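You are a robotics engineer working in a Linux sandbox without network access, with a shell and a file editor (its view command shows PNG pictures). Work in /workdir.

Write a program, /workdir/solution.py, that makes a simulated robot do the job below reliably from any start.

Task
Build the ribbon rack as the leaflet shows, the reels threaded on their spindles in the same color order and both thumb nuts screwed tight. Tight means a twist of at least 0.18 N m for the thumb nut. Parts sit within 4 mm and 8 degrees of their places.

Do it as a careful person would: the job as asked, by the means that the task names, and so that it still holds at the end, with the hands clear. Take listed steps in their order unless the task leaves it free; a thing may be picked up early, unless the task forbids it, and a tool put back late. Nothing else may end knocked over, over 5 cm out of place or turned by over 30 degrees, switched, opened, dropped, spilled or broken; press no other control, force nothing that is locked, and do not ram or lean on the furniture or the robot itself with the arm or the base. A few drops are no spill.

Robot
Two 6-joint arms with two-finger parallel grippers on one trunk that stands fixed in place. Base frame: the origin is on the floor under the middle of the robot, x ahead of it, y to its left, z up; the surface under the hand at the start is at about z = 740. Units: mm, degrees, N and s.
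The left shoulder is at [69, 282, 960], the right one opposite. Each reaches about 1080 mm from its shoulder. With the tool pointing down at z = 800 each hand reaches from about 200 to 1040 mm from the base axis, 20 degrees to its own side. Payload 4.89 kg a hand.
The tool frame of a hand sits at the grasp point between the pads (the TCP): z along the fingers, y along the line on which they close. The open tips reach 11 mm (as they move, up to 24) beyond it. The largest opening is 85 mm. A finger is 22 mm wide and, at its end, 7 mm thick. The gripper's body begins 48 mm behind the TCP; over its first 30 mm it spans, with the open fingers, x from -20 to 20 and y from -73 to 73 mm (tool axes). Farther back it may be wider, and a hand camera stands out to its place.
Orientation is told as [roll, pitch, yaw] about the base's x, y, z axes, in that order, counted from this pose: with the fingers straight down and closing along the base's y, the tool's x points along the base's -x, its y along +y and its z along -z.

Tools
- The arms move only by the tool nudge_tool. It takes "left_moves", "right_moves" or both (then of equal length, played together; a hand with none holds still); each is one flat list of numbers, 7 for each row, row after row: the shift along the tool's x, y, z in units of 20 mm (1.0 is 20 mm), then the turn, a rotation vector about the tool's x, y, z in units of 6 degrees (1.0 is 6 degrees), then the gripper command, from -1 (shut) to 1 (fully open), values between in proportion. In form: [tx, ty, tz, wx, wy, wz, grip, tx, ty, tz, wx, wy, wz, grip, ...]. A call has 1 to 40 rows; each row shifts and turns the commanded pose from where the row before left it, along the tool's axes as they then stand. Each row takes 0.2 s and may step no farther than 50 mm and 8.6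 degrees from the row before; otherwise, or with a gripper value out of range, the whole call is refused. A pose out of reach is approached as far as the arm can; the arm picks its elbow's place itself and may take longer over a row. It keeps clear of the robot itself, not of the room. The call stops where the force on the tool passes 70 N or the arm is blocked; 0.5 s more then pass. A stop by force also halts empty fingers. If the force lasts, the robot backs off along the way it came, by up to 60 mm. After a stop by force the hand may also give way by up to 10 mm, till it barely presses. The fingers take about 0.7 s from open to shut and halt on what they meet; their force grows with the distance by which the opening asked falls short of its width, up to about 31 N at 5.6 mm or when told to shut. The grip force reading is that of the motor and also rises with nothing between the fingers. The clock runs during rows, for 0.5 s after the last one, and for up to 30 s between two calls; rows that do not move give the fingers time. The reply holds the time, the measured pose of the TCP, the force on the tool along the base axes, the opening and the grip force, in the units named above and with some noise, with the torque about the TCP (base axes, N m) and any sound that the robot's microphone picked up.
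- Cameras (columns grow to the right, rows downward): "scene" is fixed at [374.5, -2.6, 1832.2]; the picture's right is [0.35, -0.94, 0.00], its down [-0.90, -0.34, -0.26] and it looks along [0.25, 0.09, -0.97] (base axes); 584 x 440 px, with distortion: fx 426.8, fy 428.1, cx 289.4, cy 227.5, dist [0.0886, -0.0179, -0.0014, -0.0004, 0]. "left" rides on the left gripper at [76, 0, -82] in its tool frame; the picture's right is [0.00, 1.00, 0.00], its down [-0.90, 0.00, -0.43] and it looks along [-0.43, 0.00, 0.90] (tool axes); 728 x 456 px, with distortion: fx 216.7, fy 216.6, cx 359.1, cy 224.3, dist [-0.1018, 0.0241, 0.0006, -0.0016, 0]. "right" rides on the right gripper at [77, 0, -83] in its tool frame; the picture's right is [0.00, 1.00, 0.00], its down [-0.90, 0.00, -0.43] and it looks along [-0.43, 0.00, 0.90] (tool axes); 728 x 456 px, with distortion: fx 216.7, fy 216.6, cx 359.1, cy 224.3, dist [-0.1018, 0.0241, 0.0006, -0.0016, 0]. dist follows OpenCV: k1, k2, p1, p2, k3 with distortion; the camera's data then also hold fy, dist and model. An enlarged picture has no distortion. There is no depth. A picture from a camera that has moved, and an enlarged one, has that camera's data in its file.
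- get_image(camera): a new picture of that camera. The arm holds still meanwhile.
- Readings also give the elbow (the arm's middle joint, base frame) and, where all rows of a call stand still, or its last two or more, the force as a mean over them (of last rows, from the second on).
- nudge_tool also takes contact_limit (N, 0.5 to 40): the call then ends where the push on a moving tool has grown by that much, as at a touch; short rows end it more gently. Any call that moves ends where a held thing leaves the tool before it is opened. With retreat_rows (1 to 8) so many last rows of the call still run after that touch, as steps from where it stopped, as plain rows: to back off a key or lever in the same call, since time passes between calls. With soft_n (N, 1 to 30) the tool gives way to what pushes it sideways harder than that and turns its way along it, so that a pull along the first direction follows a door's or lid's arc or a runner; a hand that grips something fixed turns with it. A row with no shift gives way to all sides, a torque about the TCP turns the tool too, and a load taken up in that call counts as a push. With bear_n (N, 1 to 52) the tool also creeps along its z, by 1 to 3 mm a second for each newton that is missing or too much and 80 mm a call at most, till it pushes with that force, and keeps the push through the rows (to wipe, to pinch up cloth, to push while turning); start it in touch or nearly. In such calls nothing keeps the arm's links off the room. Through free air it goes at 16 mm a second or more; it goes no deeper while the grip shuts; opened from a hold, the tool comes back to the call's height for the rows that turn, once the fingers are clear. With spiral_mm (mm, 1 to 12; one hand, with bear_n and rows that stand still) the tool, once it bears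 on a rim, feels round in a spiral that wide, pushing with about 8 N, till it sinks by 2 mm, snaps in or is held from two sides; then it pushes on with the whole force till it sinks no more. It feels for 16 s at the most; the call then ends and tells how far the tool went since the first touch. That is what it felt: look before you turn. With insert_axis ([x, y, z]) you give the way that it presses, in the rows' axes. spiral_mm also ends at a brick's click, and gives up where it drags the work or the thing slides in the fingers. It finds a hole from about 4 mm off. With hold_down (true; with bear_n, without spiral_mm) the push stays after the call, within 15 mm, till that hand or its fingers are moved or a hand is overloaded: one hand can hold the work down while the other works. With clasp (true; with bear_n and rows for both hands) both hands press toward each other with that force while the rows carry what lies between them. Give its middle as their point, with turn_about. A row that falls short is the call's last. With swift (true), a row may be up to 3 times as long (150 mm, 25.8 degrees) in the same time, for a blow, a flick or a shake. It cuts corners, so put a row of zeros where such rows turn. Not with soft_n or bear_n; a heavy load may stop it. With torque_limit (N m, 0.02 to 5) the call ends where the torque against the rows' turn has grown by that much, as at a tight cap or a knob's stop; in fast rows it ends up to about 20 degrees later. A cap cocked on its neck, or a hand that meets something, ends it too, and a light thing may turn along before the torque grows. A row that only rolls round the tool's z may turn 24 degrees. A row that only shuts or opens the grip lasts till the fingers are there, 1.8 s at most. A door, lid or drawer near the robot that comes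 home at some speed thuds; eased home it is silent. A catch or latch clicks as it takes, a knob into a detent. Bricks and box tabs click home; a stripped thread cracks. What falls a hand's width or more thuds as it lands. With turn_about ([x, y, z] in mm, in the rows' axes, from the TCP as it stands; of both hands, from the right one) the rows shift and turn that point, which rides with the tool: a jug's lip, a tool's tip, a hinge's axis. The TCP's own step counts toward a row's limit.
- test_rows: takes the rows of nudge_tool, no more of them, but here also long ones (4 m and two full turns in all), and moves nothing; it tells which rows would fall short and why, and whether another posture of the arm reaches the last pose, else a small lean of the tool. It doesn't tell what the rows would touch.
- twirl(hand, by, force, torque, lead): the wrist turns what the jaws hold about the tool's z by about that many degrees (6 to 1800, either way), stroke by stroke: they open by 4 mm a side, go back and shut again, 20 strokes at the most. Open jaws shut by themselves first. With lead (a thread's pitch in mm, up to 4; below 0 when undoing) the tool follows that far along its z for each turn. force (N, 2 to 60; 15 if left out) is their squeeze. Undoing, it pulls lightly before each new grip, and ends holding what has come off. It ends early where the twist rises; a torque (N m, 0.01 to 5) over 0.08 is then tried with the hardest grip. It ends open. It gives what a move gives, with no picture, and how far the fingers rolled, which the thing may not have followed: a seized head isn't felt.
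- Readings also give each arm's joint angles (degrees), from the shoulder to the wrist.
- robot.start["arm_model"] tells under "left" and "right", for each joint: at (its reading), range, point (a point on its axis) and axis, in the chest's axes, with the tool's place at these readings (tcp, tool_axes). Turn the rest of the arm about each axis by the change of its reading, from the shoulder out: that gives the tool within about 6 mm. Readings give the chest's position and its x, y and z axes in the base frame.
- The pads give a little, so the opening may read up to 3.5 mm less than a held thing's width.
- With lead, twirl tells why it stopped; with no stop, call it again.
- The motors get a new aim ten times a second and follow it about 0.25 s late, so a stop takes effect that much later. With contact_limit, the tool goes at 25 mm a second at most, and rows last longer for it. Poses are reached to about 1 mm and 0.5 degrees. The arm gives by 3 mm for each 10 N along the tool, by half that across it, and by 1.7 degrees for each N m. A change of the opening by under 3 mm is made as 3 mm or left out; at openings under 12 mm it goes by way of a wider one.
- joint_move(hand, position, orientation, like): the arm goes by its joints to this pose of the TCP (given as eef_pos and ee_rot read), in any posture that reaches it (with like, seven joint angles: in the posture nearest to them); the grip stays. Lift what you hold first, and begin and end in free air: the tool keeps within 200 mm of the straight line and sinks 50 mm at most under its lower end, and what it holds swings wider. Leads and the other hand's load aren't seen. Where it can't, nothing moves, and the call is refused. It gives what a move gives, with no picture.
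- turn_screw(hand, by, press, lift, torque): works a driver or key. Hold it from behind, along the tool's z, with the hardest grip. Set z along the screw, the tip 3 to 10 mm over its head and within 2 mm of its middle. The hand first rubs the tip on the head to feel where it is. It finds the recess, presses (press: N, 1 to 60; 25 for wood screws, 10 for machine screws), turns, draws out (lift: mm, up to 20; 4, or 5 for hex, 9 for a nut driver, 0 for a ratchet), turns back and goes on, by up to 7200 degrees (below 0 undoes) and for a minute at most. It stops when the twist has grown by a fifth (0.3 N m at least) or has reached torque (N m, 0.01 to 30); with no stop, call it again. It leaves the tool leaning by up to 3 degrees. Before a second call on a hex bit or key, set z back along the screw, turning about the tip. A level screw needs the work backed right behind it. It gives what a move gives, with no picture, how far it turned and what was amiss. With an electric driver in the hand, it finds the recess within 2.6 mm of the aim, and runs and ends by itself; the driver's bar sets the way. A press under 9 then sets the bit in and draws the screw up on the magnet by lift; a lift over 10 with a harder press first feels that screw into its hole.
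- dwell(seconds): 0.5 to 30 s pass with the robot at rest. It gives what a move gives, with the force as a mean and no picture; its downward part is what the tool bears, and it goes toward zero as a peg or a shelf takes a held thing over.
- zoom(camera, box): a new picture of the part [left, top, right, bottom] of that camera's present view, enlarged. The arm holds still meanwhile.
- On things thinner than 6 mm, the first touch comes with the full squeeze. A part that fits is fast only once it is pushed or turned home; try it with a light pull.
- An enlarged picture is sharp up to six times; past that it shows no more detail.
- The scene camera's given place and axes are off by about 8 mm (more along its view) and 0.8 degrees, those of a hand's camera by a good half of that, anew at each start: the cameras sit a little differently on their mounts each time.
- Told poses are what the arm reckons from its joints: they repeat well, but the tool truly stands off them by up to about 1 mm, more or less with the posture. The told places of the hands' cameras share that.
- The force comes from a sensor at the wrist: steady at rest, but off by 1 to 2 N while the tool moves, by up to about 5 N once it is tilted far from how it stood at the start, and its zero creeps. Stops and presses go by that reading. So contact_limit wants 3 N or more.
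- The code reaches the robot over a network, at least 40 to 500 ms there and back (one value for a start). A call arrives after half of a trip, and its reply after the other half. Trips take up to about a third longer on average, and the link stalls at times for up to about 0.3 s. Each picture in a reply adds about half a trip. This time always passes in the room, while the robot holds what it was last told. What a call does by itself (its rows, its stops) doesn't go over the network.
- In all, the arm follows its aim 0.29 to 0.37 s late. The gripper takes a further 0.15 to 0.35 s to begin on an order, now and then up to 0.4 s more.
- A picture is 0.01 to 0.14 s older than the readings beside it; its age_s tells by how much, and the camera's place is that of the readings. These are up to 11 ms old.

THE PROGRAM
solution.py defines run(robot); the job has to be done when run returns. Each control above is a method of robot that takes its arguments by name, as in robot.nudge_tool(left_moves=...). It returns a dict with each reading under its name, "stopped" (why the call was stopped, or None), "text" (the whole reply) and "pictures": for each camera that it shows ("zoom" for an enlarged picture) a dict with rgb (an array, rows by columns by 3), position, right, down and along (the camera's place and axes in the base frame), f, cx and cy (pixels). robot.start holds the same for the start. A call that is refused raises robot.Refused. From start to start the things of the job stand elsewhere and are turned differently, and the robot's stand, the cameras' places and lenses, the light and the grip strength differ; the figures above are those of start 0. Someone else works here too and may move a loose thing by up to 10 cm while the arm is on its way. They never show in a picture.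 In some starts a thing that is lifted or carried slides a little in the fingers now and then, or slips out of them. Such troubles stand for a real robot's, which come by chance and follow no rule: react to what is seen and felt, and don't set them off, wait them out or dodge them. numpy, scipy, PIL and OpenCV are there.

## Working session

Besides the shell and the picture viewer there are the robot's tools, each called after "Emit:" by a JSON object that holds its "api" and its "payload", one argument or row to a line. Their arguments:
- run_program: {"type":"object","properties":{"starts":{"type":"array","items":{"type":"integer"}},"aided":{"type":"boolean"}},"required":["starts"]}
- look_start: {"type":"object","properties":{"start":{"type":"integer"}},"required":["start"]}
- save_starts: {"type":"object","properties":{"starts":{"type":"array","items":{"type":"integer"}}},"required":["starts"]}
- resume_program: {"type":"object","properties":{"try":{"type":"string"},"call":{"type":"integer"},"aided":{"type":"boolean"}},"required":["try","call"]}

Start 0 reads:
t: 0.0
left_eef_pos: [716.7, 328.6, 1008.8]
left_ee_rot: [0.0, 0.0, 0.0]
left_ft_force: [0.0, 0.0, 0.0]
left_moment: [0.0, 0.0, 0.0]
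left_finger_gap: 85.0
left_grip_force: 0.1
left_joint angles: [-3.8, 23.6, 0.0, 81.0, 104.6, 90.0, -3.8]
left_elbow: [229.9, 423.8, 1349.1]
right_eef_pos: [544.9, -132.5, 1034.2]
right_ee_rot: [0.0, 0.0, 0.0]
right_ft_force: [0.0, 0.0, 0.0]
right_moment: [0.0, 0.0, 0.0]
right_finger_gap: 85.0
right_grip_force: 0.0
right_joint angles: [16.9, 9.3, 0.0, 95.9, 105.3, 90.0, 16.9]
right_elbow: [124.0, -392.9, 1378.9]
chest position: [0.1, 0.1, 960.0]
chest axes: [[1.0, 0.0, 0.0], [0.0, 1.0, 0.0], [0.0, 0.0, 1.0]]
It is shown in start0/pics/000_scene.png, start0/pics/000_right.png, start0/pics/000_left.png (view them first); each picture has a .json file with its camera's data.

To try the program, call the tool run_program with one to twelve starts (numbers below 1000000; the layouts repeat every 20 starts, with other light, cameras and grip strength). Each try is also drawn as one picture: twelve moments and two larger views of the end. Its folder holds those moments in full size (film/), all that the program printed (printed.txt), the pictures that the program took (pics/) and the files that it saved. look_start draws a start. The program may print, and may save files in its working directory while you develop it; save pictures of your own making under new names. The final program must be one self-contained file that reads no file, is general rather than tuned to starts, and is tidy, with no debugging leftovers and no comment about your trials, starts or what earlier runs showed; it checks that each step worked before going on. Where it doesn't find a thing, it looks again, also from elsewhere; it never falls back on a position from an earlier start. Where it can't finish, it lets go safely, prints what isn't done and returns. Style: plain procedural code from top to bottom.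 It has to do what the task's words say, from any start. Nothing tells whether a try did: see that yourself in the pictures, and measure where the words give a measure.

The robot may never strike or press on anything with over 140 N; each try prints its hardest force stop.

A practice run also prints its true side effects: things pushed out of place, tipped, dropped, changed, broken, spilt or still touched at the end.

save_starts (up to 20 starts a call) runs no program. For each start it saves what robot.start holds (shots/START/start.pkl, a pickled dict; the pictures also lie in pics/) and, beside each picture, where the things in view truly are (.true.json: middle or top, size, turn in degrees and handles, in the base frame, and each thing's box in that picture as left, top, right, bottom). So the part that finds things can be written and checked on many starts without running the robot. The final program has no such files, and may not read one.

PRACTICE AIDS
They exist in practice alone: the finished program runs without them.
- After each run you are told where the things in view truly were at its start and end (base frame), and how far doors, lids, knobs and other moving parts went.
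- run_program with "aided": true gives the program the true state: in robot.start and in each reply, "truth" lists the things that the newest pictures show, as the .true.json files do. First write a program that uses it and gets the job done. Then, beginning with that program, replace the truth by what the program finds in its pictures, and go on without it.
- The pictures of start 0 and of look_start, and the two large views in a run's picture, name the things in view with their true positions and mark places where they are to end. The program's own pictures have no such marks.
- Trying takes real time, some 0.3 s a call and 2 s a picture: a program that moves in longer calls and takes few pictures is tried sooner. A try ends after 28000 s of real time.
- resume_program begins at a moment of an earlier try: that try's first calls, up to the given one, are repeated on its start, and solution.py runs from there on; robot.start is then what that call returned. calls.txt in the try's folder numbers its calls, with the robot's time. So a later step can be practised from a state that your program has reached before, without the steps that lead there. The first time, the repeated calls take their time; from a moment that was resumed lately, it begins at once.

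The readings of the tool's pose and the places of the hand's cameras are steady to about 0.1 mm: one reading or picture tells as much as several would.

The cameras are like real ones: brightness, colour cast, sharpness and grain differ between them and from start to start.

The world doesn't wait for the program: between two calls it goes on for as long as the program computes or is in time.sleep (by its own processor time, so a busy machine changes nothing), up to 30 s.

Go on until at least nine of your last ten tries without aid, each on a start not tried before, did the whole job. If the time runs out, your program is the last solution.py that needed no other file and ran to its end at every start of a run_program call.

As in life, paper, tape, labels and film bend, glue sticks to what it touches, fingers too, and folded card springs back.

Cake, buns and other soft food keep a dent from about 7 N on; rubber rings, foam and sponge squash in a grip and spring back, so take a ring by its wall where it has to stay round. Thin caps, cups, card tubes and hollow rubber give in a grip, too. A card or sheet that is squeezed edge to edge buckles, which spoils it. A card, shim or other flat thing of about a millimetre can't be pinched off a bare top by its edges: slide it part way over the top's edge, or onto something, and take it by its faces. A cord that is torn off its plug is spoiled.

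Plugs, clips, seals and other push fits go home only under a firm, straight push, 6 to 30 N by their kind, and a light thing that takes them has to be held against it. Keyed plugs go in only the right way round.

```bash
cd /workdir; ls -laR . | head -50; cat start0/pics/*.json; nproc; free -g; python3 -c "import cv2, scipy, numpy; print(cv2.__version__, scipy.__version__, numpy.__version__)"
```

```text
.:
total 16
drwxr-xr-x  4 agent agent 4096 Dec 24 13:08 .
drwxr-xr-x 22 root  root  4096 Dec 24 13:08 ..
drwxr-xr-x  2 agent agent 4096 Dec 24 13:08 pics
drwxr-xr-x  3 agent agent 4096 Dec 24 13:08 start0

./pics:
total 8
drwxr-xr-x 2 agent agent 4096 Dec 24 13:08 .
drwxr-xr-x 4 agent agent 4096 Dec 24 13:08 ..

./start0:
total 12
drwxr-xr-x 3 agent agent 4096 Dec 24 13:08 .
drwxr-xr-x 4 agent agent 4096 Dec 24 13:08 ..
drwxr-xr-x 2 agent agent 4096 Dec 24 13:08 pics

./start0/pics:
total 1324
drwxr-xr-x 2 agent agent   4096 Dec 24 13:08 .
drwxr-xr-x 3 agent agent   4096 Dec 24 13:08 ..
-rw-r--r-- 1 agent agent    273 Jan  1  1970 000_left.json
-rw-r--r-- 1 agent agent 445511 Jan  1  1970 000_left.png
-rw-r--r-- 1 agent agent    274 Jan  1  1970 000_right.json
-rw-r--r-- 1 agent agent 454361 Jan  1  1970 000_right.png
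-rw-r--r-- 1 agent agent    274 Jan  1  1970 000_scene.json
-rw-r--r-- 1 agent agent 433877 Jan  1  1970 000_scene.png
{"position": [640.8, 329.0, 1091.1], "right": [-0.0004, 1.0, 0.0017], "down": [0.9032, -0.0004, 0.4292], "along": [0.4292, 0.0017, -0.9032], "f": 216.7, "cx": 359.1, "cy": 224.3, "fy": 216.6, "dist": [-0.1018, 0.0241, 0.0006, -0.0016, 0], "model": "radial", "age_s": 0.091}{"position": [468.2, -132.3, 1117.4], "right": [-0.0001, 1.0, 0.0021], "down": [0.9029, -0.0008, 0.4299], "along": [0.4299, 0.0019, -0.9029], "f": 216.7, "cx": 359.1, "cy": 224.3, "fy": 216.6, "dist": [-0.1018, 0.0241, 0.0006, -0.0016, 0], "model": "radial", "age_s": 0.093}{"position": [374.5, -2.6, 1832.2], "right": [0.3481, -0.9375, 0.0], "down": [-0.9047, -0.3359, -0.262], "along": [0.2456, 0.0912, -0.9651], "f": 426.8, "cx": 289.4, "cy": 227.5, "fy": 428.1, "dist": [0.0886, -0.0179, -0.0014, -0.0004, 0], "model": "radial", "age_s": 0.104}2
               total        used        free      shared  buff/cache   available
Mem:               3           0           3           0           0           3
Swap:              0           0           0
4.12.0 1.16.1 2.3.5
```

View /workdir/start0/pics/000_scene.png

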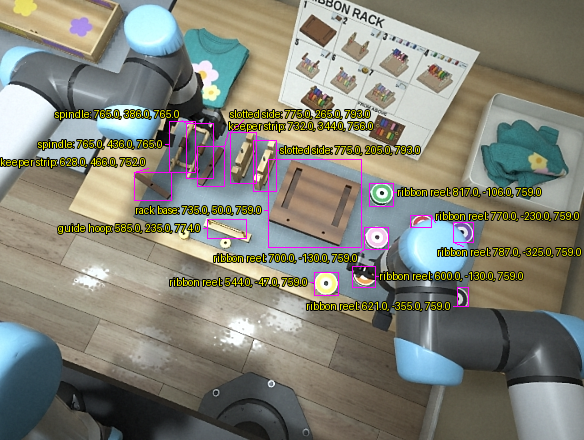

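View /workdir/start0/pics/000_right.png

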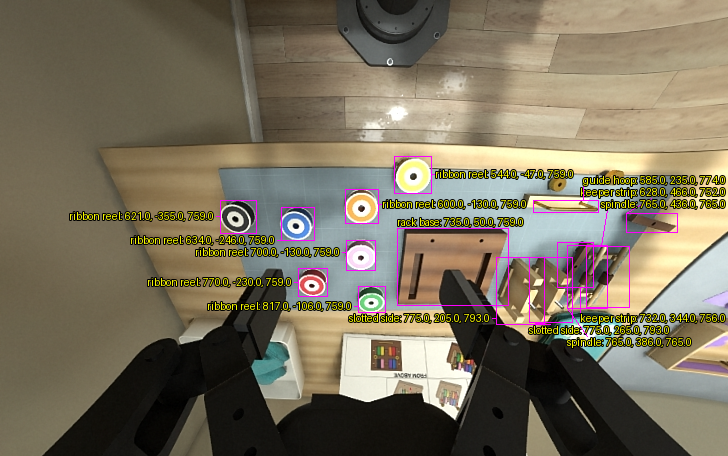

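View /workdir/start0/pics/000_left.png

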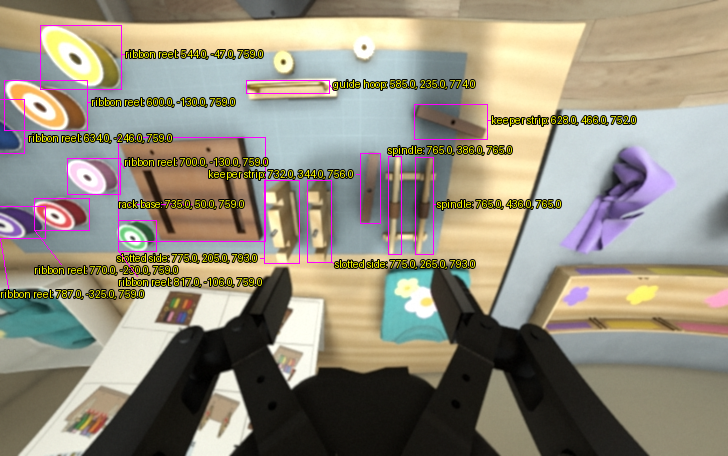

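Emit:
{"api": "save_starts", "payload": {
  "starts": [0,1,2,3,4,5,6,7,8,9,10,11,12,13,14,15,16,17,18,19]
}}

```text
shots/0: start.pkl, pics/000_scene.true.json, pics/000_right.true.json, pics/000_left.true.json
shots/1: start.pkl, pics/000_scene.true.json, pics/000_right.true.json, pics/000_left.true.json
shots/2: start.pkl, pics/000_scene.true.json, pics/000_right.true.json, pics/000_left.true.json
shots/3: start.pkl, pics/000_scene.true.json, pics/000_right.true.json, pics/000_left.true.json
shots/4: start.pkl, pics/000_scene.true.json, pics/000_right.true.json, pics/000_left.true.json
shots/5: start.pkl, pics/000_scene.true.json, pics/000_right.true.json, pics/000_left.true.json
shots/6: start.pkl, pics/000_scene.true.json, pics/000_right.true.json, pics/000_left.true.json
shots/7: start.pkl, pics/000_scene.true.json, pics/000_right.true.json, pics/000_left.true.json
shots/8: start.pkl, pics/000_scene.true.json, pics/000_right.true.json, pics/000_left.true.json
shots/9: start.pkl, pics/000_scene.true.json, pics/000_right.true.json, pics/000_left.true.json
shots/10: start.pkl, pics/000_scene.true.json, pics/000_right.true.json, pics/000_left.true.json
shots/11: start.pkl, pics/000_scene.true.json, pics/000_right.true.json, pics/000_left.true.json
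shots/12: start.pkl, pics/000_scene.true.json, pics/000_right.true.json, pics/000_left.true.json
shots/13: start.pkl, pics/000_scene.true.json, pics/000_right.true.json, pics/000_left.true.json
shots/14: start.pkl, pics/000_scene.true.json, pics/000_right.true.json, pics/000_left.true.json
shots/15: start.pkl, pics/000_scene.true.json, pics/000_right.true.json, pics/000_left.true.json
shots/16: start.pkl, pics/000_scene.true.json, pics/000_right.true.json, pics/000_left.true.json
shots/17: start.pkl, pics/000_scene.true.json, pics/000_right.true.json, pics/000_left.true.json
shots/18: start.pkl, pics/000_scene.true.json, pics/000_right.true.json, pics/000_left.true.json
shots/19: start.pkl, pics/000_scene.true.json, pics/000_right.true.json, pics/000_left.true.json
```

Emit:
{"api": "look_start", "payload": {
  "start": 1
}}

```text
t: 0.0
left_eef_pos: [583.9, 111.1, 1081.6]
left_ee_rot: [0.0, 0.1, 0.0]
left_ft_force: [0.0, 0.0, 0.0]
left_moment: [0.0, 0.0, 0.0]
left_finger_gap: 85.1
left_grip_force: 0.0
left_joint angles: [17.8, 14.2, 0.0, 82.9, 97.0, 90.0, 17.8]
left_elbow: [156.9, 380.8, 1371.9]
right_eef_pos: [606.1, -397.7, 1093.7]
right_ee_rot: [0.0, 0.0, 0.0]
right_ft_force: [0.0, 0.0, 0.0]
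right_moment: [0.0, 0.0, 0.0]
right_finger_gap: 85.1
right_grip_force: 0.1
right_joint angles: [-11.9, 5.5, 0.0, 91.4, 96.9, 90.0, -11.9]
right_elbow: [100.9, -421.8, 1383.0]
chest position: [-0.2, -0.0, 960.2]
chest axes: [[1.0, 0.0, 0.0], [0.0, 1.0, 0.0], [0.0, 0.0, 1.0]]
pictures: runs/002_start1/pics/000_scene.png, runs/002_start1/pics/000_right.png, runs/002_start1/pics/000_left.png
```

```bash
cd /workdir; ls -R shots/0 runs; cat shots/0/pics/000_scene.true.json; echo; cat shots/0/pics/000_left.true.json; python3 -c "
import pickle
d=pickle.load(open('shots/0/start.pkl','rb'))
for k,v in d.items():
    if k!='pictures': print(k,v)
for k,v in d['pictures'].items():
    print(k,{a:(b if a!='rgb' else b.shape) for a,b in v.items()})
"
```

```text
runs:
002_start1

runs/002_start1:
pics

runs/002_start1/pics:
000_left.json
000_left.png
000_right.json
000_right.png
000_scene.json
000_scene.png

shots/0:
pics
start.pkl

shots/0/pics:
000_left.json
000_left.png
000_left.true.json
000_right.json
000_right.png
000_right.true.json
000_scene.json
000_scene.png
000_scene.true.json
{"time_s": 0.0, "things": [{"name": "rack base", "centre": [735.0, 50.0, 759.0], "size": [196.0, 175.0, 22.0], "yaw": -90.0, "tilt": 0, "foot_top_z": [748.0, 770.0], "box": [268, 159, 361, 247]}, {"name": "slotted side", "centre": [775.0, 205.0, 793.0], "size": [16.0, 116.0, 91.0], "yaw": -90.0, "tilt": 0, "foot_top_z": [748.0, 839.0], "box": [253, 140, 276, 191]}, {"name": "keeper strip", "centre": [732.0, 344.0, 756.0], "size": [16.0, 116.0, 16.0], "yaw": 84.0, "tilt": 0, "foot_top_z": [748.0, 764.0], "box": [197, 146, 224, 186]}, {"name": "slotted side", "centre": [775.0, 265.0, 793.0], "size": [16.0, 116.0, 91.0], "yaw": -90.0, "tilt": 0, "foot_top_z": [748.0, 839.0], "box": [230, 132, 256, 183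]}, {"name": "keeper strip", "centre": [628.0, 466.0, 752.0], "size": [16.0, 116.0, 16.0], "yaw": -15.0, "tilt": 6, "foot_top_z": [738.0, 767.0], "box": [134, 172, 171, 200]}, {"name": "spindle", "centre": [765.0, 386.0, 765.0], "size": [18.0, 18.0, 172.0], "yaw": 90.0, "tilt": 90, "foot_top_z": [754.0, 776.0], "box": [186, 123, 213, 178]}, {"name": "ribbon reel", "centre": [770.0, -230.0, 759.0], "size": [57.0, 57.0, 22.0], "yaw": 25.0, "tilt": 0, "foot_top_z": [748.0, 770.0], "box": [410, 215, 431, 227]}, {"name": "ribbon reel", "centre": [600.0, -130.0, 759.0], "size": [57.0, 57.0, 22.0], "yaw": -90.0, "tilt": 0, "foot_top_z": [748.0, 770.0], "box": [352, 266, 375, 287]}, {"name": "ribbon reel", "centre": [544.0, -47.0, 759.0], "size": [57.0, 57.0, 22.0], "yaw": 87.0, "tilt": 0, "foot_top_z": [748.0, 770.0], "box": [314, 272, 338, 295]}, {"name": "ribbon reel", "centre": [817.0, -106.0, 759.0], "size": [57.0, 57.0, 22.0], "yaw": 94.0, "tilt": 0, "foot_top_z": [748.0, 770.0], "box": [369, 183, 393, 206]}, {"name": "spindle", "centre": [765.0, 436.0, 765.0], "size": [18.0, 18.0, 172.0], "yaw": 90.0, "tilt": 90, "foot_top_z": [754.0, 776.0], "box": [169, 121, 195, 172]}, {"name": "ribbon reel", "centre": [634.0, -246.0, 759.0], "size": [57.0, 57.0, 22.0], "yaw": 149.0, "tilt": 0, "foot_top_z": [748.0, 770.0]}, {"name": "ribbon reel", "centre": [787.0, -325.0, 759.0], "size": [57.0, 57.0, 22.0], "yaw": -48.0, "tilt": 0, "foot_top_z": [748.0, 770.0], "box": [453, 222, 473, 242]}, {"name": "ribbon reel", "centre": [700.0, -130.0, 759.0], "size": [57.0, 57.0, 22.0], "yaw": -90.0, "tilt": 0, "foot_top_z": [748.0, 770.0], "box": [364, 227, 388, 249]}, {"name": "ribbon reel", "centre": [621.0, -355.0, 759.0], "size": [57.0, 57.0, 22.0], "yaw": 159.0, "tilt": 0, "foot_top_z": [748.0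, 770.0], "box": [457, 287, 468, 306]}, {"name": "guide hoop", "centre": [585.0, 235.0, 774.0], "size": [102.0, 6.0, 53.0], "yaw": -90.0, "tilt": 0, "foot_top_z": [748.0, 801.0], "box": [207, 219, 246, 238]}]}
{"time_s": 0.0, "things": [{"name": "rack base", "centre": [735.0, 50.0, 759.0], "size": [196.0, 175.0, 22.0], "yaw": -90.0, "tilt": 0, "foot_top_z": [748.0, 770.0], "box": [118, 137, 265, 241]}, {"name": "slotted side", "centre": [775.0, 205.0, 793.0], "size": [16.0, 116.0, 91.0], "yaw": -90.0, "tilt": 0, "foot_top_z": [748.0, 839.0], "box": [264, 180, 299, 263]}, {"name": "keeper strip", "centre": [732.0, 344.0, 756.0], "size": [16.0, 116.0, 16.0], "yaw": 84.0, "tilt": 0, "foot_top_z": [748.0, 764.0], "box": [360, 153, 380, 223]}, {"name": "slotted side", "centre": [775.0, 265.0, 793.0], "size": [16.0, 116.0, 91.0], "yaw": -90.0, "tilt": 0, "foot_top_z": [748.0, 839.0], "box": [307, 180, 331, 262]}, {"name": "keeper strip", "centre": [628.0, 466.0, 752.0], "size": [16.0, 116.0, 16.0], "yaw": -15.0, "tilt": 6, "foot_top_z": [738.0, 767.0], "box": [414, 104, 487, 139]}, {"name": "spindle", "centre": [765.0, 386.0, 765.0], "size": [18.0, 18.0, 172.0], "yaw": 90.0, "tilt": 90, "foot_top_z": [754.0, 776.0], "box": [388, 156, 401, 254]}, {"name": "ribbon reel", "centre": [770.0, -230.0, 759.0], "size": [57.0, 57.0, 22.0], "yaw": 25.0, "tilt": 0, "foot_top_z": [748.0, 770.0], "box": [34, 198, 89, 230]}, {"name": "ribbon reel", "centre": [600.0, -130.0, 759.0], "size": [57.0, 57.0, 22.0], "yaw": -90.0, "tilt": 0, "foot_top_z": [748.0, 770.0], "box": [4, 80, 87, 130]}, {"name": "ribbon reel", "centre": [544.0, -47.0, 759.0], "size": [57.0, 57.0, 22.0], "yaw": 87.0, "tilt": 0, "foot_top_z": [748.0, 770.0], "box": [40, 25, 121, 89]}, {"name": "ribbon reel", "centre": [817.0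, -106.0, 759.0], "size": [57.0, 57.0, 22.0], "yaw": 94.0, "tilt": 0, "foot_top_z": [748.0, 770.0], "box": [118, 220, 156, 251]}, {"name": "spindle", "centre": [765.0, 436.0, 765.0], "size": [18.0, 18.0, 172.0], "yaw": 90.0, "tilt": 90, "foot_top_z": [754.0, 776.0], "box": [415, 157, 433, 254]}, {"name": "ribbon reel", "centre": [634.0, -246.0, 759.0], "size": [57.0, 57.0, 22.0], "yaw": 149.0, "tilt": 0, "foot_top_z": [748.0, 770.0], "box": [-88, 99, 24, 153]}, {"name": "ribbon reel", "centre": [787.0, -325.0, 759.0], "size": [57.0, 57.0, 22.0], "yaw": -48.0, "tilt": 0, "foot_top_z": [748.0, 770.0], "box": [-28, 206, 45, 238]}, {"name": "ribbon reel", "centre": [700.0, -130.0, 759.0], "size": [57.0, 57.0, 22.0], "yaw": -90.0, "tilt": 0, "foot_top_z": [748.0, 770.0], "box": [67, 158, 120, 194]}, {"name": "ribbon reel", "centre": [621.0, -355.0, 759.0], "size": [57.0, 57.0, 22.0], "yaw": 159.0, "tilt": 0, "foot_top_z": [748.0, 770.0]}, {"name": "guide hoop", "centre": [585.0, 235.0, 774.0], "size": [102.0, 6.0, 53.0], "yaw": -90.0, "tilt": 0, "foot_top_z": [748.0, 801.0], "box": [246, 80, 329, 93]}]}stopped None
text t: 0.0
left_eef_pos: [716.7, 328.6, 1008.8]
left_ee_rot: [0.0, 0.0, 0.0]
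left_ft_force: [0.0, 0.0, 0.0]
left_moment: [0.0, 0.0, 0.0]
left_finger_gap: 85.0
left_grip_force: 0.1
left_joint angles: [-3.8, 23.6, 0.0, 81.0, 104.6, 90.0, -3.8]
left_elbow: [229.9, 423.8, 1349.1]
right_eef_pos: [544.9, -132.5, 1034.2]
right_ee_rot: [0.0, 0.0, 0.0]
right_ft_force: [0.0, 0.0, 0.0]
right_moment: [0.0, 0.0, 0.0]
right_finger_gap: 85.0
right_grip_force: 0.0
right_joint angles: [16.9, 9.3, 0.0, 95.9, 105.3, 90.0, 16.9]
right_elbow: [124.0, -392.9, 1378.9]
chest position: [0.1, 0.1, 960.0]
chest axes: [[1.0, 0.0, 0.0], [0.0, 1.0, 0.0], [0.0, 0.0, 1.0]]
t 0.0
left_eef_pos [716.7, 328.6, 1008.8]
left_ee_rot [0.0, 0.0, 0.0]
left_ft_force [0.0, 0.0, 0.0]
left_moment [0.0, 0.0, 0.0]
left_finger_gap 85.0
left_grip_force 0.1
left_joint angles [-3.8, 23.6, 0.0, 81.0, 104.6, 90.0, -3.8]
left_elbow [229.9, 423.8, 1349.1]
right_eef_pos [544.9, -132.5, 1034.2]
right_ee_rot [0.0, 0.0, 0.0]
right_ft_force [0.0, 0.0, 0.0]
right_moment [0.0, 0.0, 0.0]
right_finger_gap 85.0
right_grip_force 0.0
right_joint angles [16.9, 9.3, 0.0, 95.9, 105.3, 90.0, 16.9]
right_elbow [124.0, -392.9, 1378.9]
chest position [0.1, 0.1, 960.0]
chest axes [[1.0, 0.0, 0.0], [0.0, 1.0, 0.0], [0.0, 0.0, 1.0]]
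arm_model {'left': {'at': [-3.75, 23.6, 0.0, 80.97, 104.57, 89.99, -3.76], 'range': [[-170.0, 170.0], [-95.0, 112.0], [0.0, 0.0], [2.0, 164.0], [-66.0, 273.0], [-170.0, 170.0], [-175.0, 175.0]], 'point': [[60.0, 420.0, 0.0], [69.0, 282.3, 0.0], [69.0, 282.3, 0.0], [230.2, 424.2, 389.5], [608.8, 449.0, 290.8], [617.1, 322.3, 290.8], [716.9, 328.8, 190.8]], 'axis': [[0.0, 0.0, -1.0], [-0.0654, 0.9979, 0.0], [0.0, 0.0, 0.0], [-0.0654, 0.9979, 0.0], [0.0654, -0.9979, 0.0], [0.9979, 0.0654, -0.0001], [0.0001, 0.0002, 1.0]], 'slides': [False, False, False, False, False, False, False], 'tcp': [716.9, 328.7, 48.8], 'tool_axes': [[-1.0, 0.0002, 0.0001], [0.0002, 1.0, -0.0002], [-0.0001, -0.0002, -1.0]]}, 'right': {'at': [16.93, 9.34, 0.0, 95.89, 105.28, 90.01, 16.92], 'range': [[-170.0, 170.0], [-95.0, 112.0], [0.0, 0.0], [2.0, 164.0], [-66.0, 273.0], [-170.0, 170.0], [-175.0, 175.0]], 'point': [[60.0, -420.0, 0.0], [19.8, -288.0, 0.0], [19.8, -288.0, 0.0], [124.0, -393.2, 419.4], [485.8, -283.1, 316.4], [448.8, -161.6, 316.4], [544.6, -132.5, 216.4]], 'axis': [[0.0, 0.0, 1.0], [-0.2912, 0.9567, 0.0], [0.0, 0.0, 0.0], [-0.2912, 0.9567, 0.0], [0.2912, -0.9567, 0.0], [-0.9567, -0.2912, -0.0007], [0.0008, 0.0001, -1.0]], 'slides': [False, False, False, False, False, False, False], 'tcp': [544.7, -132.5, 74.4], 'tool_axes': [[-1.0, -0.0002, -0.0008], [-0.0002, 1.0, 0.0001], [0.0008, 0.0001, -1.0]]}}
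scene {'position': array([ 374.5,   -2.6, 1832.2]), 'right': array([ 0.3481, -0.9375,  0.    ]), 'down': array([-0.9047, -0.3359, -0.262 ]), 'along': array([ 0.2456,  0.0912, -0.9651]), 'f': 426.8, 'cx': 289.4, 'cy': 227.5, 'fy': 428.1, 'dist': array([ 0.0886, -0.0179, -0.0014, -0.0004,  0.    ]), 'model': 'radial', 'age_s': 0.104, 'rgb': (440, 584, 3)}
right {'position': array([ 468.2, -132.3, 1117.4]), 'right': array([-1.0e-04,  1.0e+00,  2.1e-03]), 'down': array([ 9.029e-01, -8.000e-04,  4.299e-01]), 'along': array([ 0.4299,  0.0019, -0.9029]), 'f': 216.7, 'cx': 359.1, 'cy': 224.3, 'fy': 216.6, 'dist': array([-0.1018,  0.0241,  0.0006, -0.0016,  0.    ]), 'model': 'radial', 'age_s': 0.093, 'rgb': (456, 728, 3)}
left {'position': array([ 640.8,  329. , 1091.1]), 'right': array([-4.0e-04,  1.0e+00,  1.7e-03]), 'down': array([ 9.032e-01, -4.000e-04,  4.292e-01]), 'along': array([ 0.4292,  0.0017, -0.9032]), 'f': 216.7, 'cx': 359.1, 'cy': 224.3, 'fy': 216.6, 'dist': array([-0.1018,  0.0241,  0.0006, -0.0016,  0.    ]), 'model': 'radial', 'age_s': 0.091, 'rgb': (456, 728, 3)}
```

View /workdir/runs/002_start1/pics/000_scene.png

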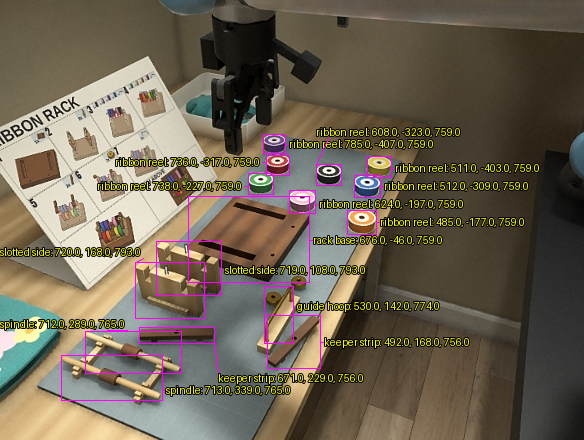

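```bash
cd /workdir; mkdir -p v; cat > sheet.py <<'E'
import pickle,cv2,numpy as np
for cam in ['scene','left','right']:
  for part in range(4):
    ims=[]
    for s in range(part*6,min(20,part*6+6)):
        d=pickle.load(open(f'shots/{s}/start.pkl','rb'))
        im=d['pictures'][cam]['rgb'][:,:,::-1].copy()
        cv2.putText(im,str(s),(5,25),0,0.8,(0,0,255),2)
        ims.append(im)
    while len(ims)<6: ims.append(ims[0]*0)
    cv2.imwrite(f'v/{cam}{part}.png',np.vstack([np.hstack(ims[:3]),np.hstack(ims[3:])]))
for s in range(20):
    d=pickle.load(open(f'shots/{s}/start.pkl','rb'))
    p=d['pictures']
    print(s,d['left_eef_pos'],d['right_eef_pos'],d['chest position'],p['scene']['position'],p['scene']['rgb'].shape,p['scene']['f'],p['left']['rgb'].shape,p['left']['f'],p['left']['dist'],p['left']['model'], p['left']['position']-d['left_eef_pos'],p['left']['along'])
E
python3 sheet.py
cat > tr.py <<'E'
import json
for s in range(20):
    th={}
    for c in ['scene','left','right']:
        for t in json.load(open(f'shots/{s}/pics/000_{c}.true.json'))['things']:
            th[(t['name'],tuple(t['centre']))]=t
    print('---',s)
    by={}
    for k,t in sorted(th.items()):
        by.setdefault(k[0],[]).append(f"{[int(x) for x in t['centre']]}y{int(t['yaw'])}"+(f"t{t['tilt']}" if t['tilt'] else '') if k[0]!='ribbon reel' else f"{[int(x) for x in t['centre']]}".replace(' ','')+(f"t{t['tilt']}" if t['tilt'] else ''))
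    for k,v in by.items():
        sz=[t['size'] for kk,t in th.items() if kk[0]==k][0]
        print(' ',k,[int(x) for x in sz],' '.join(v))
E
python3 tr.py
```

```text
0 [716.7, 328.6, 1008.8] [544.9, -132.5, 1034.2] [0.1, 0.1, 960.0] [ 374.5   -2.6 1832.2] (440, 584, 3) 426.8 (456, 728, 3) 216.7 [-0.1018  0.0241  0.0006 -0.0016  0.    ] radial [-75.9   0.4  82.3] [ 0.4292  0.0017 -0.9032]
1 [583.9, 111.1, 1081.6] [606.1, -397.7, 1093.7] [-0.2, -0.0, 960.2] [ 276.   701.8 1425.1] (440, 584, 3) 535.9 (456, 728, 3) 216.7 [-0.1018  0.0241  0.0006 -0.0016  0.    ] radial [-77.   -0.2  83.4] [ 0.4284 -0.     -0.9036]
2 [531.1, 178.4, 1070.0] [547.7, -343.9, 1040.0] [-0.1, -0.1, 960.1] [ 502.1 1097.3 1630.7] (440, 584, 3) 591.6 (456, 728, 3) 216.7 [-0.1018  0.0241  0.0006 -0.0016  0.    ] radial [-77.2   0.2  83.5] [ 0.4298 -0.0018 -0.9029]
3 [554.9, 80.0, 1090.6] [534.7, -494.7, 1062.1] [-0.1, 0.1, 960.0] [ 467.7 -182.3 1856.3] (440, 584, 3) 534.7 (456, 728, 3) 216.7 [-0.1018  0.0241  0.0006 -0.0016  0.    ] radial [-76.7   0.   83.3] [ 4.310e-01  7.000e-04 -9.024e-01]
4 [644.4, 57.9, 1013.3] [552.4, -444.6, 1045.5] [0.1, -0.2, 960.0] [ 260.1  703.2 1410.9] (440, 584, 3) 529.2 (456, 728, 3) 216.7 [-0.1018  0.0241  0.0006 -0.0016  0.    ] radial [-77.3  -0.1  83.2] [ 4.304e-01 -4.000e-04 -9.027e-01]
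5 [585.5, 131.4, 995.6] [600.0, -362.1, 1075.9] [0.0, 0.1, 959.9] [ 445.7 -164.9 1865.6] (440, 584, 3) 419.0 (456, 728, 3) 216.7 [-0.1018  0.0241  0.0006 -0.0016  0.    ] radial [-77.4   0.   83.2] [ 4.284e-01  6.000e-04 -9.036e-01]
6 [588.2, 258.8, 1000.3] [682.1, -329.9, 1020.6] [0.1, -0.1, 960.1] [ 598.7 1421.6 1822.7] (440, 584, 3) 591.6 (456, 728, 3) 216.7 [-0.1018  0.0241  0.0006 -0.0016  0.    ] radial [-76.5   0.4  83.3] [ 4.311e-01 -3.000e-04 -9.024e-01]
7 [545.1, 131.2, 1044.2] [554.5, -339.2, 1058.2] [0.1, 0.1, 960.0] [ 535.6 -347.4 1799.8] (440, 584, 3) 425.4 (456, 728, 3) 216.7 [-0.1018  0.0241  0.0006 -0.0016  0.    ] radial [-76.9   0.8  83.1] [ 0.4316 -0.0024 -0.9021]
8 [552.3, 94.8, 1011.6] [615.5, -319.9, 1098.2] [0.0, -0.0, 960.0] [ 478.3 1156.1 1594.5] (440, 584, 3) 591.6 (456, 728, 3) 216.7 [-0.1018  0.0241  0.0006 -0.0016  0.    ] radial [-76.6   0.3  83.4] [ 4.289e-01 -1.000e-04 -9.034e-01]
9 [545.0, 132.4, 1058.4] [674.5, -392.9, 997.0] [-0.1, 0.2, 960.1] [ -67.4  997.8 1584.8] (440, 584, 3) 591.6 (456, 728, 3) 216.7 [-0.1018  0.0241  0.0006 -0.0016  0.    ] radial [-76.7   0.2  83.3] [ 4.315e-01  4.000e-04 -9.021e-01]
10 [541.5, 145.8, 1054.4] [624.7, -312.5, 1095.1] [-0.1, 0.0, 960.0] [ 372.2 -173.8 1864.5] (440, 584, 3) 431.0 (456, 728, 3) 216.7 [-0.1018  0.0241  0.0006 -0.0016  0.    ] radial [-76.4   0.1  83.1] [ 4.309e-01 -3.000e-04 -9.024e-01]
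11 [539.5, 153.0, 1012.9] [585.4, -249.5, 1011.6] [0.2, -0.0, 959.9] [ 580.7  570.2 1688. ] (440, 584, 3) 421.6 (456, 728, 3) 216.7 [-0.1018  0.0241  0.0006 -0.0016  0.    ] radial [-76.6   0.1  82.9] [ 4.324e-01  9.000e-04 -9.017e-01]
12 [546.3, 123.5, 1038.1] [649.8, -279.4, 1083.1] [-0.1, 0.1, 959.9] [ 526.9  748.  1511.2] (440, 584, 3) 420.5 (456, 728, 3) 216.7 [-0.1018  0.0241  0.0006 -0.0016  0.    ] radial [-77.   -0.3  83.5] [ 4.296e-01  3.000e-04 -9.030e-01]
13 [622.7, 350.4, 1031.1] [521.2, -205.8, 1083.5] [-0.2, -0.0, 959.9] [ 507.2  -38.7 1889.1] (440, 584, 3) 433.2 (456, 728, 3) 216.7 [-0.1018  0.0241  0.0006 -0.0016  0.    ] radial [-77.3  -0.5  83.1] [ 4.314e-01  7.000e-04 -9.022e-01]
14 [555.5, 73.0, 1081.5] [622.4, -441.9, 1093.5] [0.1, -0.0, 960.0] [ 168.3  946.  1534.3] (440, 584, 3) 591.6 (456, 728, 3) 216.7 [-0.1018  0.0241  0.0006 -0.0016  0.    ] radial [-76.4  -0.5  83.3] [ 0.4294  0.     -0.9031]
15 [673.2, 286.0, 1002.0] [633.4, -315.2, 1013.1] [-0.0, -0.2, 960.0] [-318.1 1727.  2124.8] (440, 584, 3) 591.6 (456, 728, 3) 216.7 [-0.1018  0.0241  0.0006 -0.0016  0.    ] radial [-77.1  -0.6  83.4] [ 0.4304  0.0017 -0.9026]
16 [610.0, 155.6, 1040.0] [631.2, -414.6, 1005.8] [-0.0, 0.0, 959.9] [ 316.   770.  1393.7] (440, 584, 3) 456.7 (456, 728, 3) 216.7 [-0.1018  0.0241  0.0006 -0.0016  0.    ] radial [-76.3   0.   83.4] [ 4.302e-01  4.000e-04 -9.028e-01]
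17 [531.5, 177.9, 1058.2] [529.3, -183.6, 1065.9] [-0.1, 0.1, 959.9] [ 432.5 -225.2 1837.4] (440, 584, 3) 520.1 (456, 728, 3) 216.7 [-0.1018  0.0241  0.0006 -0.0016  0.    ] radial [-77.   -0.3  83.2] [ 4.312e-01  8.000e-04 -9.023e-01]
18 [498.0, 257.5, 1081.6] [587.7, -202.7, 1086.2] [-0.0, 0.0, 959.9] [ -22.4  668.9 1455.2] (440, 584, 3) 538.7 (456, 728, 3) 216.7 [-0.1018  0.0241  0.0006 -0.0016  0.    ] radial [-76.4  -0.3  83.4] [ 0.4305  0.0016 -0.9026]
19 [576.0, 177.0, 1055.2] [584.6, -410.8, 1095.3] [0.2, 0.0, 959.7] [ 222.9  747.5 1435.5] (440, 584, 3) 460.8 (456, 728, 3) 216.7 [-0.1018  0.0241  0.0006 -0.0016  0.    ] radial [-76.7  -0.2  83.5] [ 0.4309 -0.001  -0.9024]
--- 0
  guide hoop [102, 6, 53] [585, 235, 774]y-90
  keeper strip [16, 116, 16] [628, 466, 752]y-15t6 [732, 344, 756]y84
  rack base [196, 175, 22] [735, 50, 759]y-90
  ribbon reel [57, 57, 22] [544,-47,759] [600,-130,759] [621,-355,759] [634,-246,759] [700,-130,759] [770,-230,759] [787,-325,759] [817,-106,759]
  slotted side [16, 116, 91] [775, 205, 793]y-90 [775, 265, 793]y-90
  spindle [18, 18, 172] [765, 386, 765]y90t90 [765, 436, 765]y90t90
--- 1
  guide hoop [102, 6, 53] [530, 142, 774]y-91
  keeper strip [16, 116, 16] [492, 168, 756]y165 [671, 229, 756]y-66
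  rack base [196, 175, 22] [676, -46, 759]y-91
  ribbon reel [57, 57, 22] [485,-177,759] [511,-403,759] [512,-309,759] [608,-323,759] [624,-197,759] [736,-317,759] [738,-227,759] [785,-407,759]
  slotted side [16, 116, 91] [719, 108, 793]y-91 [720, 168, 793]y-91
  spindle [18, 18, 172] [712, 289, 765]y89t90 [713, 339, 765]y89t90
--- 2
  guide hoop [102, 6, 53] [585, 135, 774]y-90
  keeper strip [16, 116, 16] [628, 351, 756]y-153 [637, 147, 756]y2
  rack base [196, 175, 22] [735, -50, 759]y-90
  ribbon reel [57, 57, 22] [571,-395,759] [586,-187,759] [628,-286,759] [715,-204,759] [735,-492,757]t12 [781,-377,759] [800,-230,759] [864,-315,759]
  slotted side [16, 116, 91] [775, 105, 793]y-90 [775, 165, 793]y-90
  spindle [18, 18, 172] [765, 286, 765]y90t90 [765, 336, 765]y90t90
--- 3
  guide hoop [102, 6, 53] [635, 85, 774]y-90
  keeper strip [16, 116, 16] [563, 238, 748]y8t90 [720, 94, 756]y-154
  rack base [196, 175, 22] [785, -100, 759]y-90
  ribbon reel [57, 57, 22] [574,-407,757]t12 [616,-70,759] [670,-523,759] [746,-244,759] [749,-371,759] [799,-539,757]t13 [871,-251,759] [973,-362,751]
  slotted side [16, 116, 91] [825, 55, 793]y-90 [825, 115, 793]y-90
  spindle [18, 18, 172] [815, 236, 765]y90t90 [815, 286, 765]y90t90
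--- 4
  guide hoop [102, 6, 53] [435, 85, 774]y-90
  keeper strip [16, 116, 16] [419, 290, 756]y-13 [492, 201, 756]y171
  rack base [196, 175, 22] [585, -100, 759]y-90
  ribbon reel [57, 57, 22] [421,-455,759] [428,-143,759] [550,-280,759] [551,-509,759] [556,-412,759] [640,-310,759] [660,-523,759] [728,-371,757]t12
  slotted side [16, 116, 91] [625, 55, 793]y-90 [625, 115, 793]y-90
  spindle [18, 18, 172] [615, 236, 765]y90t90 [615, 286, 765]y90t90
--- 5
  guide hoop [102, 6, 53] [585, 135, 774]y-90
  keeper strip [16, 116, 16] [536, 90, 756]y-11 [560, 310, 752]y-76t6
  rack base [196, 175, 22] [735, -50, 759]y-90
  ribbon reel [57, 57, 22] [542,-199,759] [596,-435,759] [626,-194,759] [714,-313,759] [723,-190,759] [795,-333,759] [798,-460,759] [810,-198,759]
  slotted side [16, 116, 91] [775, 105, 793]y-90 [775, 165, 793]y-90
  spindle [18, 18, 172] [765, 286, 765]y90t90 [765, 336, 765]y90t90
--- 6
  guide hoop [102, 6, 53] [485, 185, 774]y-90
  keeper strip [16, 116, 16] [438, 238, 756]y-167 [669, 429, 756]y-80
  rack base [196, 175, 22] [635, 0, 759]y-90
  ribbon reel [57, 57, 22] [425,-112,757]t13 [485,-202,759] [519,-380,759] [583,-158,759] [605,-258,759] [607,-350,759] [732,-195,759] [752,-279,759]
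  slotted side [16, 116, 91] [675, 155, 793]y-90 [675, 215, 793]y-90
  spindle [18, 18, 172] [665, 336, 765]y90t90 [665, 386, 765]y90t90
--- 7
  guide hoop [102, 6, 53] [585, 135, 774]y-90
  keeper strip [16, 116, 16] [567, 347, 756]y161 [647, 228, 756]y170
  rack base [196, 175, 22] [735, -50, 759]y-90
  ribbon reel [57, 57, 22] [565,-372,759] [565,-235,759] [654,-381,759] [700,-230,759] [730,-334,759] [787,-440,759] [800,-230,759] [844,-325,759]
  slotted side [16, 116, 91] [775, 105, 793]y-90 [775, 165, 793]y-90
  spindle [18, 18, 172] [765, 286, 765]y90t90 [765, 336, 765]y90t90
--- 8
  guide hoop [102, 6, 53] [585, 185, 774]y-90
  keeper strip [16, 116, 16] [533, 249, 752]y-160t6 [566, 422, 752]y-44t6
  rack base [196, 175, 22] [735, 0, 759]y-90
  ribbon reel [57, 57, 22] [542,-230,759] [567,-39,759] [632,-406,759] [688,-260,759] [700,-180,759] [800,-180,759] [807,-437,757]t14 [808,-265,759]
  slotted side [16, 116, 91] [775, 155, 793]y-90 [775, 215, 793]y-90
  spindle [18, 18, 172] [765, 336, 765]y90t90 [765, 386, 765]y90t90
--- 9
  guide hoop [102, 6, 53] [485, 235, 774]y-90
  keeper strip [16, 116, 16] [465, 423, 756]y-18 [530, 395, 756]y0
  rack base [196, 175, 22] [635, 50, 759]y-90
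  ribbon reel [57, 57, 22] [443,-204,759] [457,-105,759] [475,43,759] [489,-323,759] [617,-310,759] [700,-130,759] [725,-222,759] [746,-372,759]
  slotted side [16, 116, 91] [675, 205, 793]y-90 [675, 265, 793]y-90
  spindle [18, 18, 172] [665, 386, 765]y90t90 [665, 436, 765]y90t90
--- 10
  guide hoop [102, 6, 53] [535, 185, 774]y-90
  keeper strip [16, 116, 16] [489, 405, 752]y35t6 [590, 216, 756]y179
  rack base [196, 175, 22] [685, 0, 759]y-90
  ribbon reel [57, 57, 22] [515,-252,759] [533,-351,759] [536,-137,759] [640,-382,759] [650,-180,759] [750,-180,759] [770,-274,759] [778,-427,759]
  slotted side [16, 116, 91] [725, 155, 793]y-90 [725, 215, 793]y-90
  spindle [18, 18, 172] [715, 336, 765]y90t90 [715, 386, 765]y90t90
--- 11
  guide hoop [102, 6, 53] [585, 185, 774]y-90
  keeper strip [16, 116, 16] [575, 345, 756]y0 [630, 345, 756]y0
  rack base [196, 175, 22] [735, 0, 759]y-90
  ribbon reel [57, 57, 22] [553,-192,759] [590,-65,759] [597,-369,759] [664,-283,759] [698,-395,759] [723,-165,759] [786,-264,759] [896,-261,751]
  slotted side [16, 116, 91] [775, 155, 793]y-90 [775, 215, 793]y-90
  spindle [18, 18, 172] [765, 336, 765]y90t90 [765, 386, 765]y90t90
--- 12
  guide hoop [102, 6, 53] [535, 235, 774]y-90
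  keeper strip [16, 116, 16] [479, 362, 752]y16t6 [498, 201, 756]y-167
  rack base [196, 175, 22] [685, 50, 759]y-90
  ribbon reel [57, 57, 22] [492,-50,759] [510,-216,759] [595,-384,758]t16 [650,-102,759] [661,-246,759] [729,-107,759] [749,-353,759] [821,-227,758]t15
  slotted side [16, 116, 91] [725, 205, 793]y-90 [725, 265, 793]y-90
  spindle [18, 18, 172] [715, 386, 765]y90t90 [715, 436, 765]y90t90
--- 13
  guide hoop [102, 6, 53] [585, 235, 774]y-90
  keeper strip [16, 116, 16] [535, 478, 752]y9t6 [542, 288, 756]y-175
  rack base [196, 175, 22] [735, 50, 759]y-90
  ribbon reel [57, 57, 22] [524,-126,757]t13 [582,-322,759] [681,-125,759] [694,-231,759] [710,-352,759] [785,-151,759] [816,-350,759] [881,-231,756]t11
  slotted side [16, 116, 91] [775, 205, 793]y-90 [775, 265, 793]y-90
  spindle [18, 18, 172] [765, 386, 765]y90t90 [765, 436, 765]y90t90
--- 14
  guide hoop [102, 6, 53] [535, 135, 774]y-90
  keeper strip [16, 116, 16] [497, 292, 756]y-177 [588, 214, 756]y-16
  rack base [196, 175, 22] [685, -50, 759]y-90
  ribbon reel [57, 57, 22] [481,22,758]t16 [532,-364,759] [608,-401,759] [620,-311,759] [663,-472,759] [723,-319,759] [750,-230,759] [777,-434,759]
  slotted side [16, 116, 91] [725, 105, 793]y-90 [725, 165, 793]y-90
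  spindle [18, 18, 172] [715, 286, 765]y90t90 [715, 336, 765]y90t90
--- 15
  guide hoop [102, 6, 53] [535, 235, 774]y-90
  keeper strip [16, 116, 16] [518, 458, 756]y36 [586, 252, 756]y-21
  rack base [196, 175, 22] [685, 50, 759]y-90
  ribbon reel [57, 57, 22] [474,105,757]t13 [519,-117,759] [550,-220,759] [567,-310,759] [645,-256,759] [712,-353,759] [750,-95,759] [941,-221,751]
  slotted side [16, 116, 91] [725, 205, 793]y-90 [725, 265, 793]y-90
  spindle [18, 18, 172] [715, 386, 765]y90t90 [715, 436, 765]y90t90
--- 16
  guide hoop [102, 6, 53] [485, 185, 774]y-90
  keeper strip [16, 116, 16] [449, 349, 756]y-160 [520, 317, 756]y-177
  rack base [196, 175, 22] [635, 0, 759]y-90
  ribbon reel [57, 57, 22] [471,-191,759] [492,-108,759] [528,-364,759] [600,-276,759] [644,-420,759] [700,-180,759] [755,-409,759] [784,-285,756]t10
  slotted side [16, 116, 91] [675, 155, 793]y-90 [675, 215, 793]y-90
  spindle [18, 18, 172] [665, 336, 765]y90t90 [665, 386, 765]y90t90
--- 17
  guide hoop [102, 6, 53] [535, 235, 774]y-90
  keeper strip [16, 116, 16] [502, 479, 752]y28t6 [696, 331, 756]y102
  rack base [196, 175, 22] [685, 50, 759]y-90
  ribbon reel [57, 57, 22] [539,-307,759] [545,97,759] [550,-220,759] [635,-346,759] [644,-185,759] [726,-289,759] [750,-130,759] [822,-220,758]t14
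  slotted side [16, 116, 91] [725, 205, 793]y-90 [725, 265, 793]y-90
  spindle [18, 18, 172] [715, 386, 765]y90t90 [715, 436, 765]y90t90
--- 18
  guide hoop [102, 6, 53] [435, 235, 774]y-90
  keeper strip [16, 116, 16] [415, 431, 756]y128 [574, 470, 756]y90
  rack base [196, 175, 22] [585, 50, 759]y-90
  ribbon reel [57, 57, 22] [375,-11,757]t13 [425,-180,759] [462,-370,759] [550,-130,759] [576,-208,759] [651,-103,759] [678,-224,759] [680,-361,759]
  slotted side [16, 116, 91] [625, 205, 793]y-90 [625, 265, 793]y-90
  spindle [18, 18, 172] [615, 386, 765]y90t90 [615, 436, 765]y90t90
--- 19
  guide hoop [102, 6, 53] [435, 135, 774]y-90
  keeper strip [16, 116, 16] [479, 389, 752]y-9t6 [511, 201, 756]y162
  rack base [196, 175, 22] [585, -50, 759]y-90
  ribbon reel [57, 57, 22] [395,-360,759] [408,-114,759] [456,-254,759] [542,-448,759] [575,-324,759] [646,-218,759] [653,-446,759] [850,-272,751]
  slotted side [16, 116, 91] [625, 105, 793]y-90 [625, 165, 793]y-90
  spindle [18, 18, 172] [615, 286, 765]y90t90 [615, 336, 765]y90t90
```

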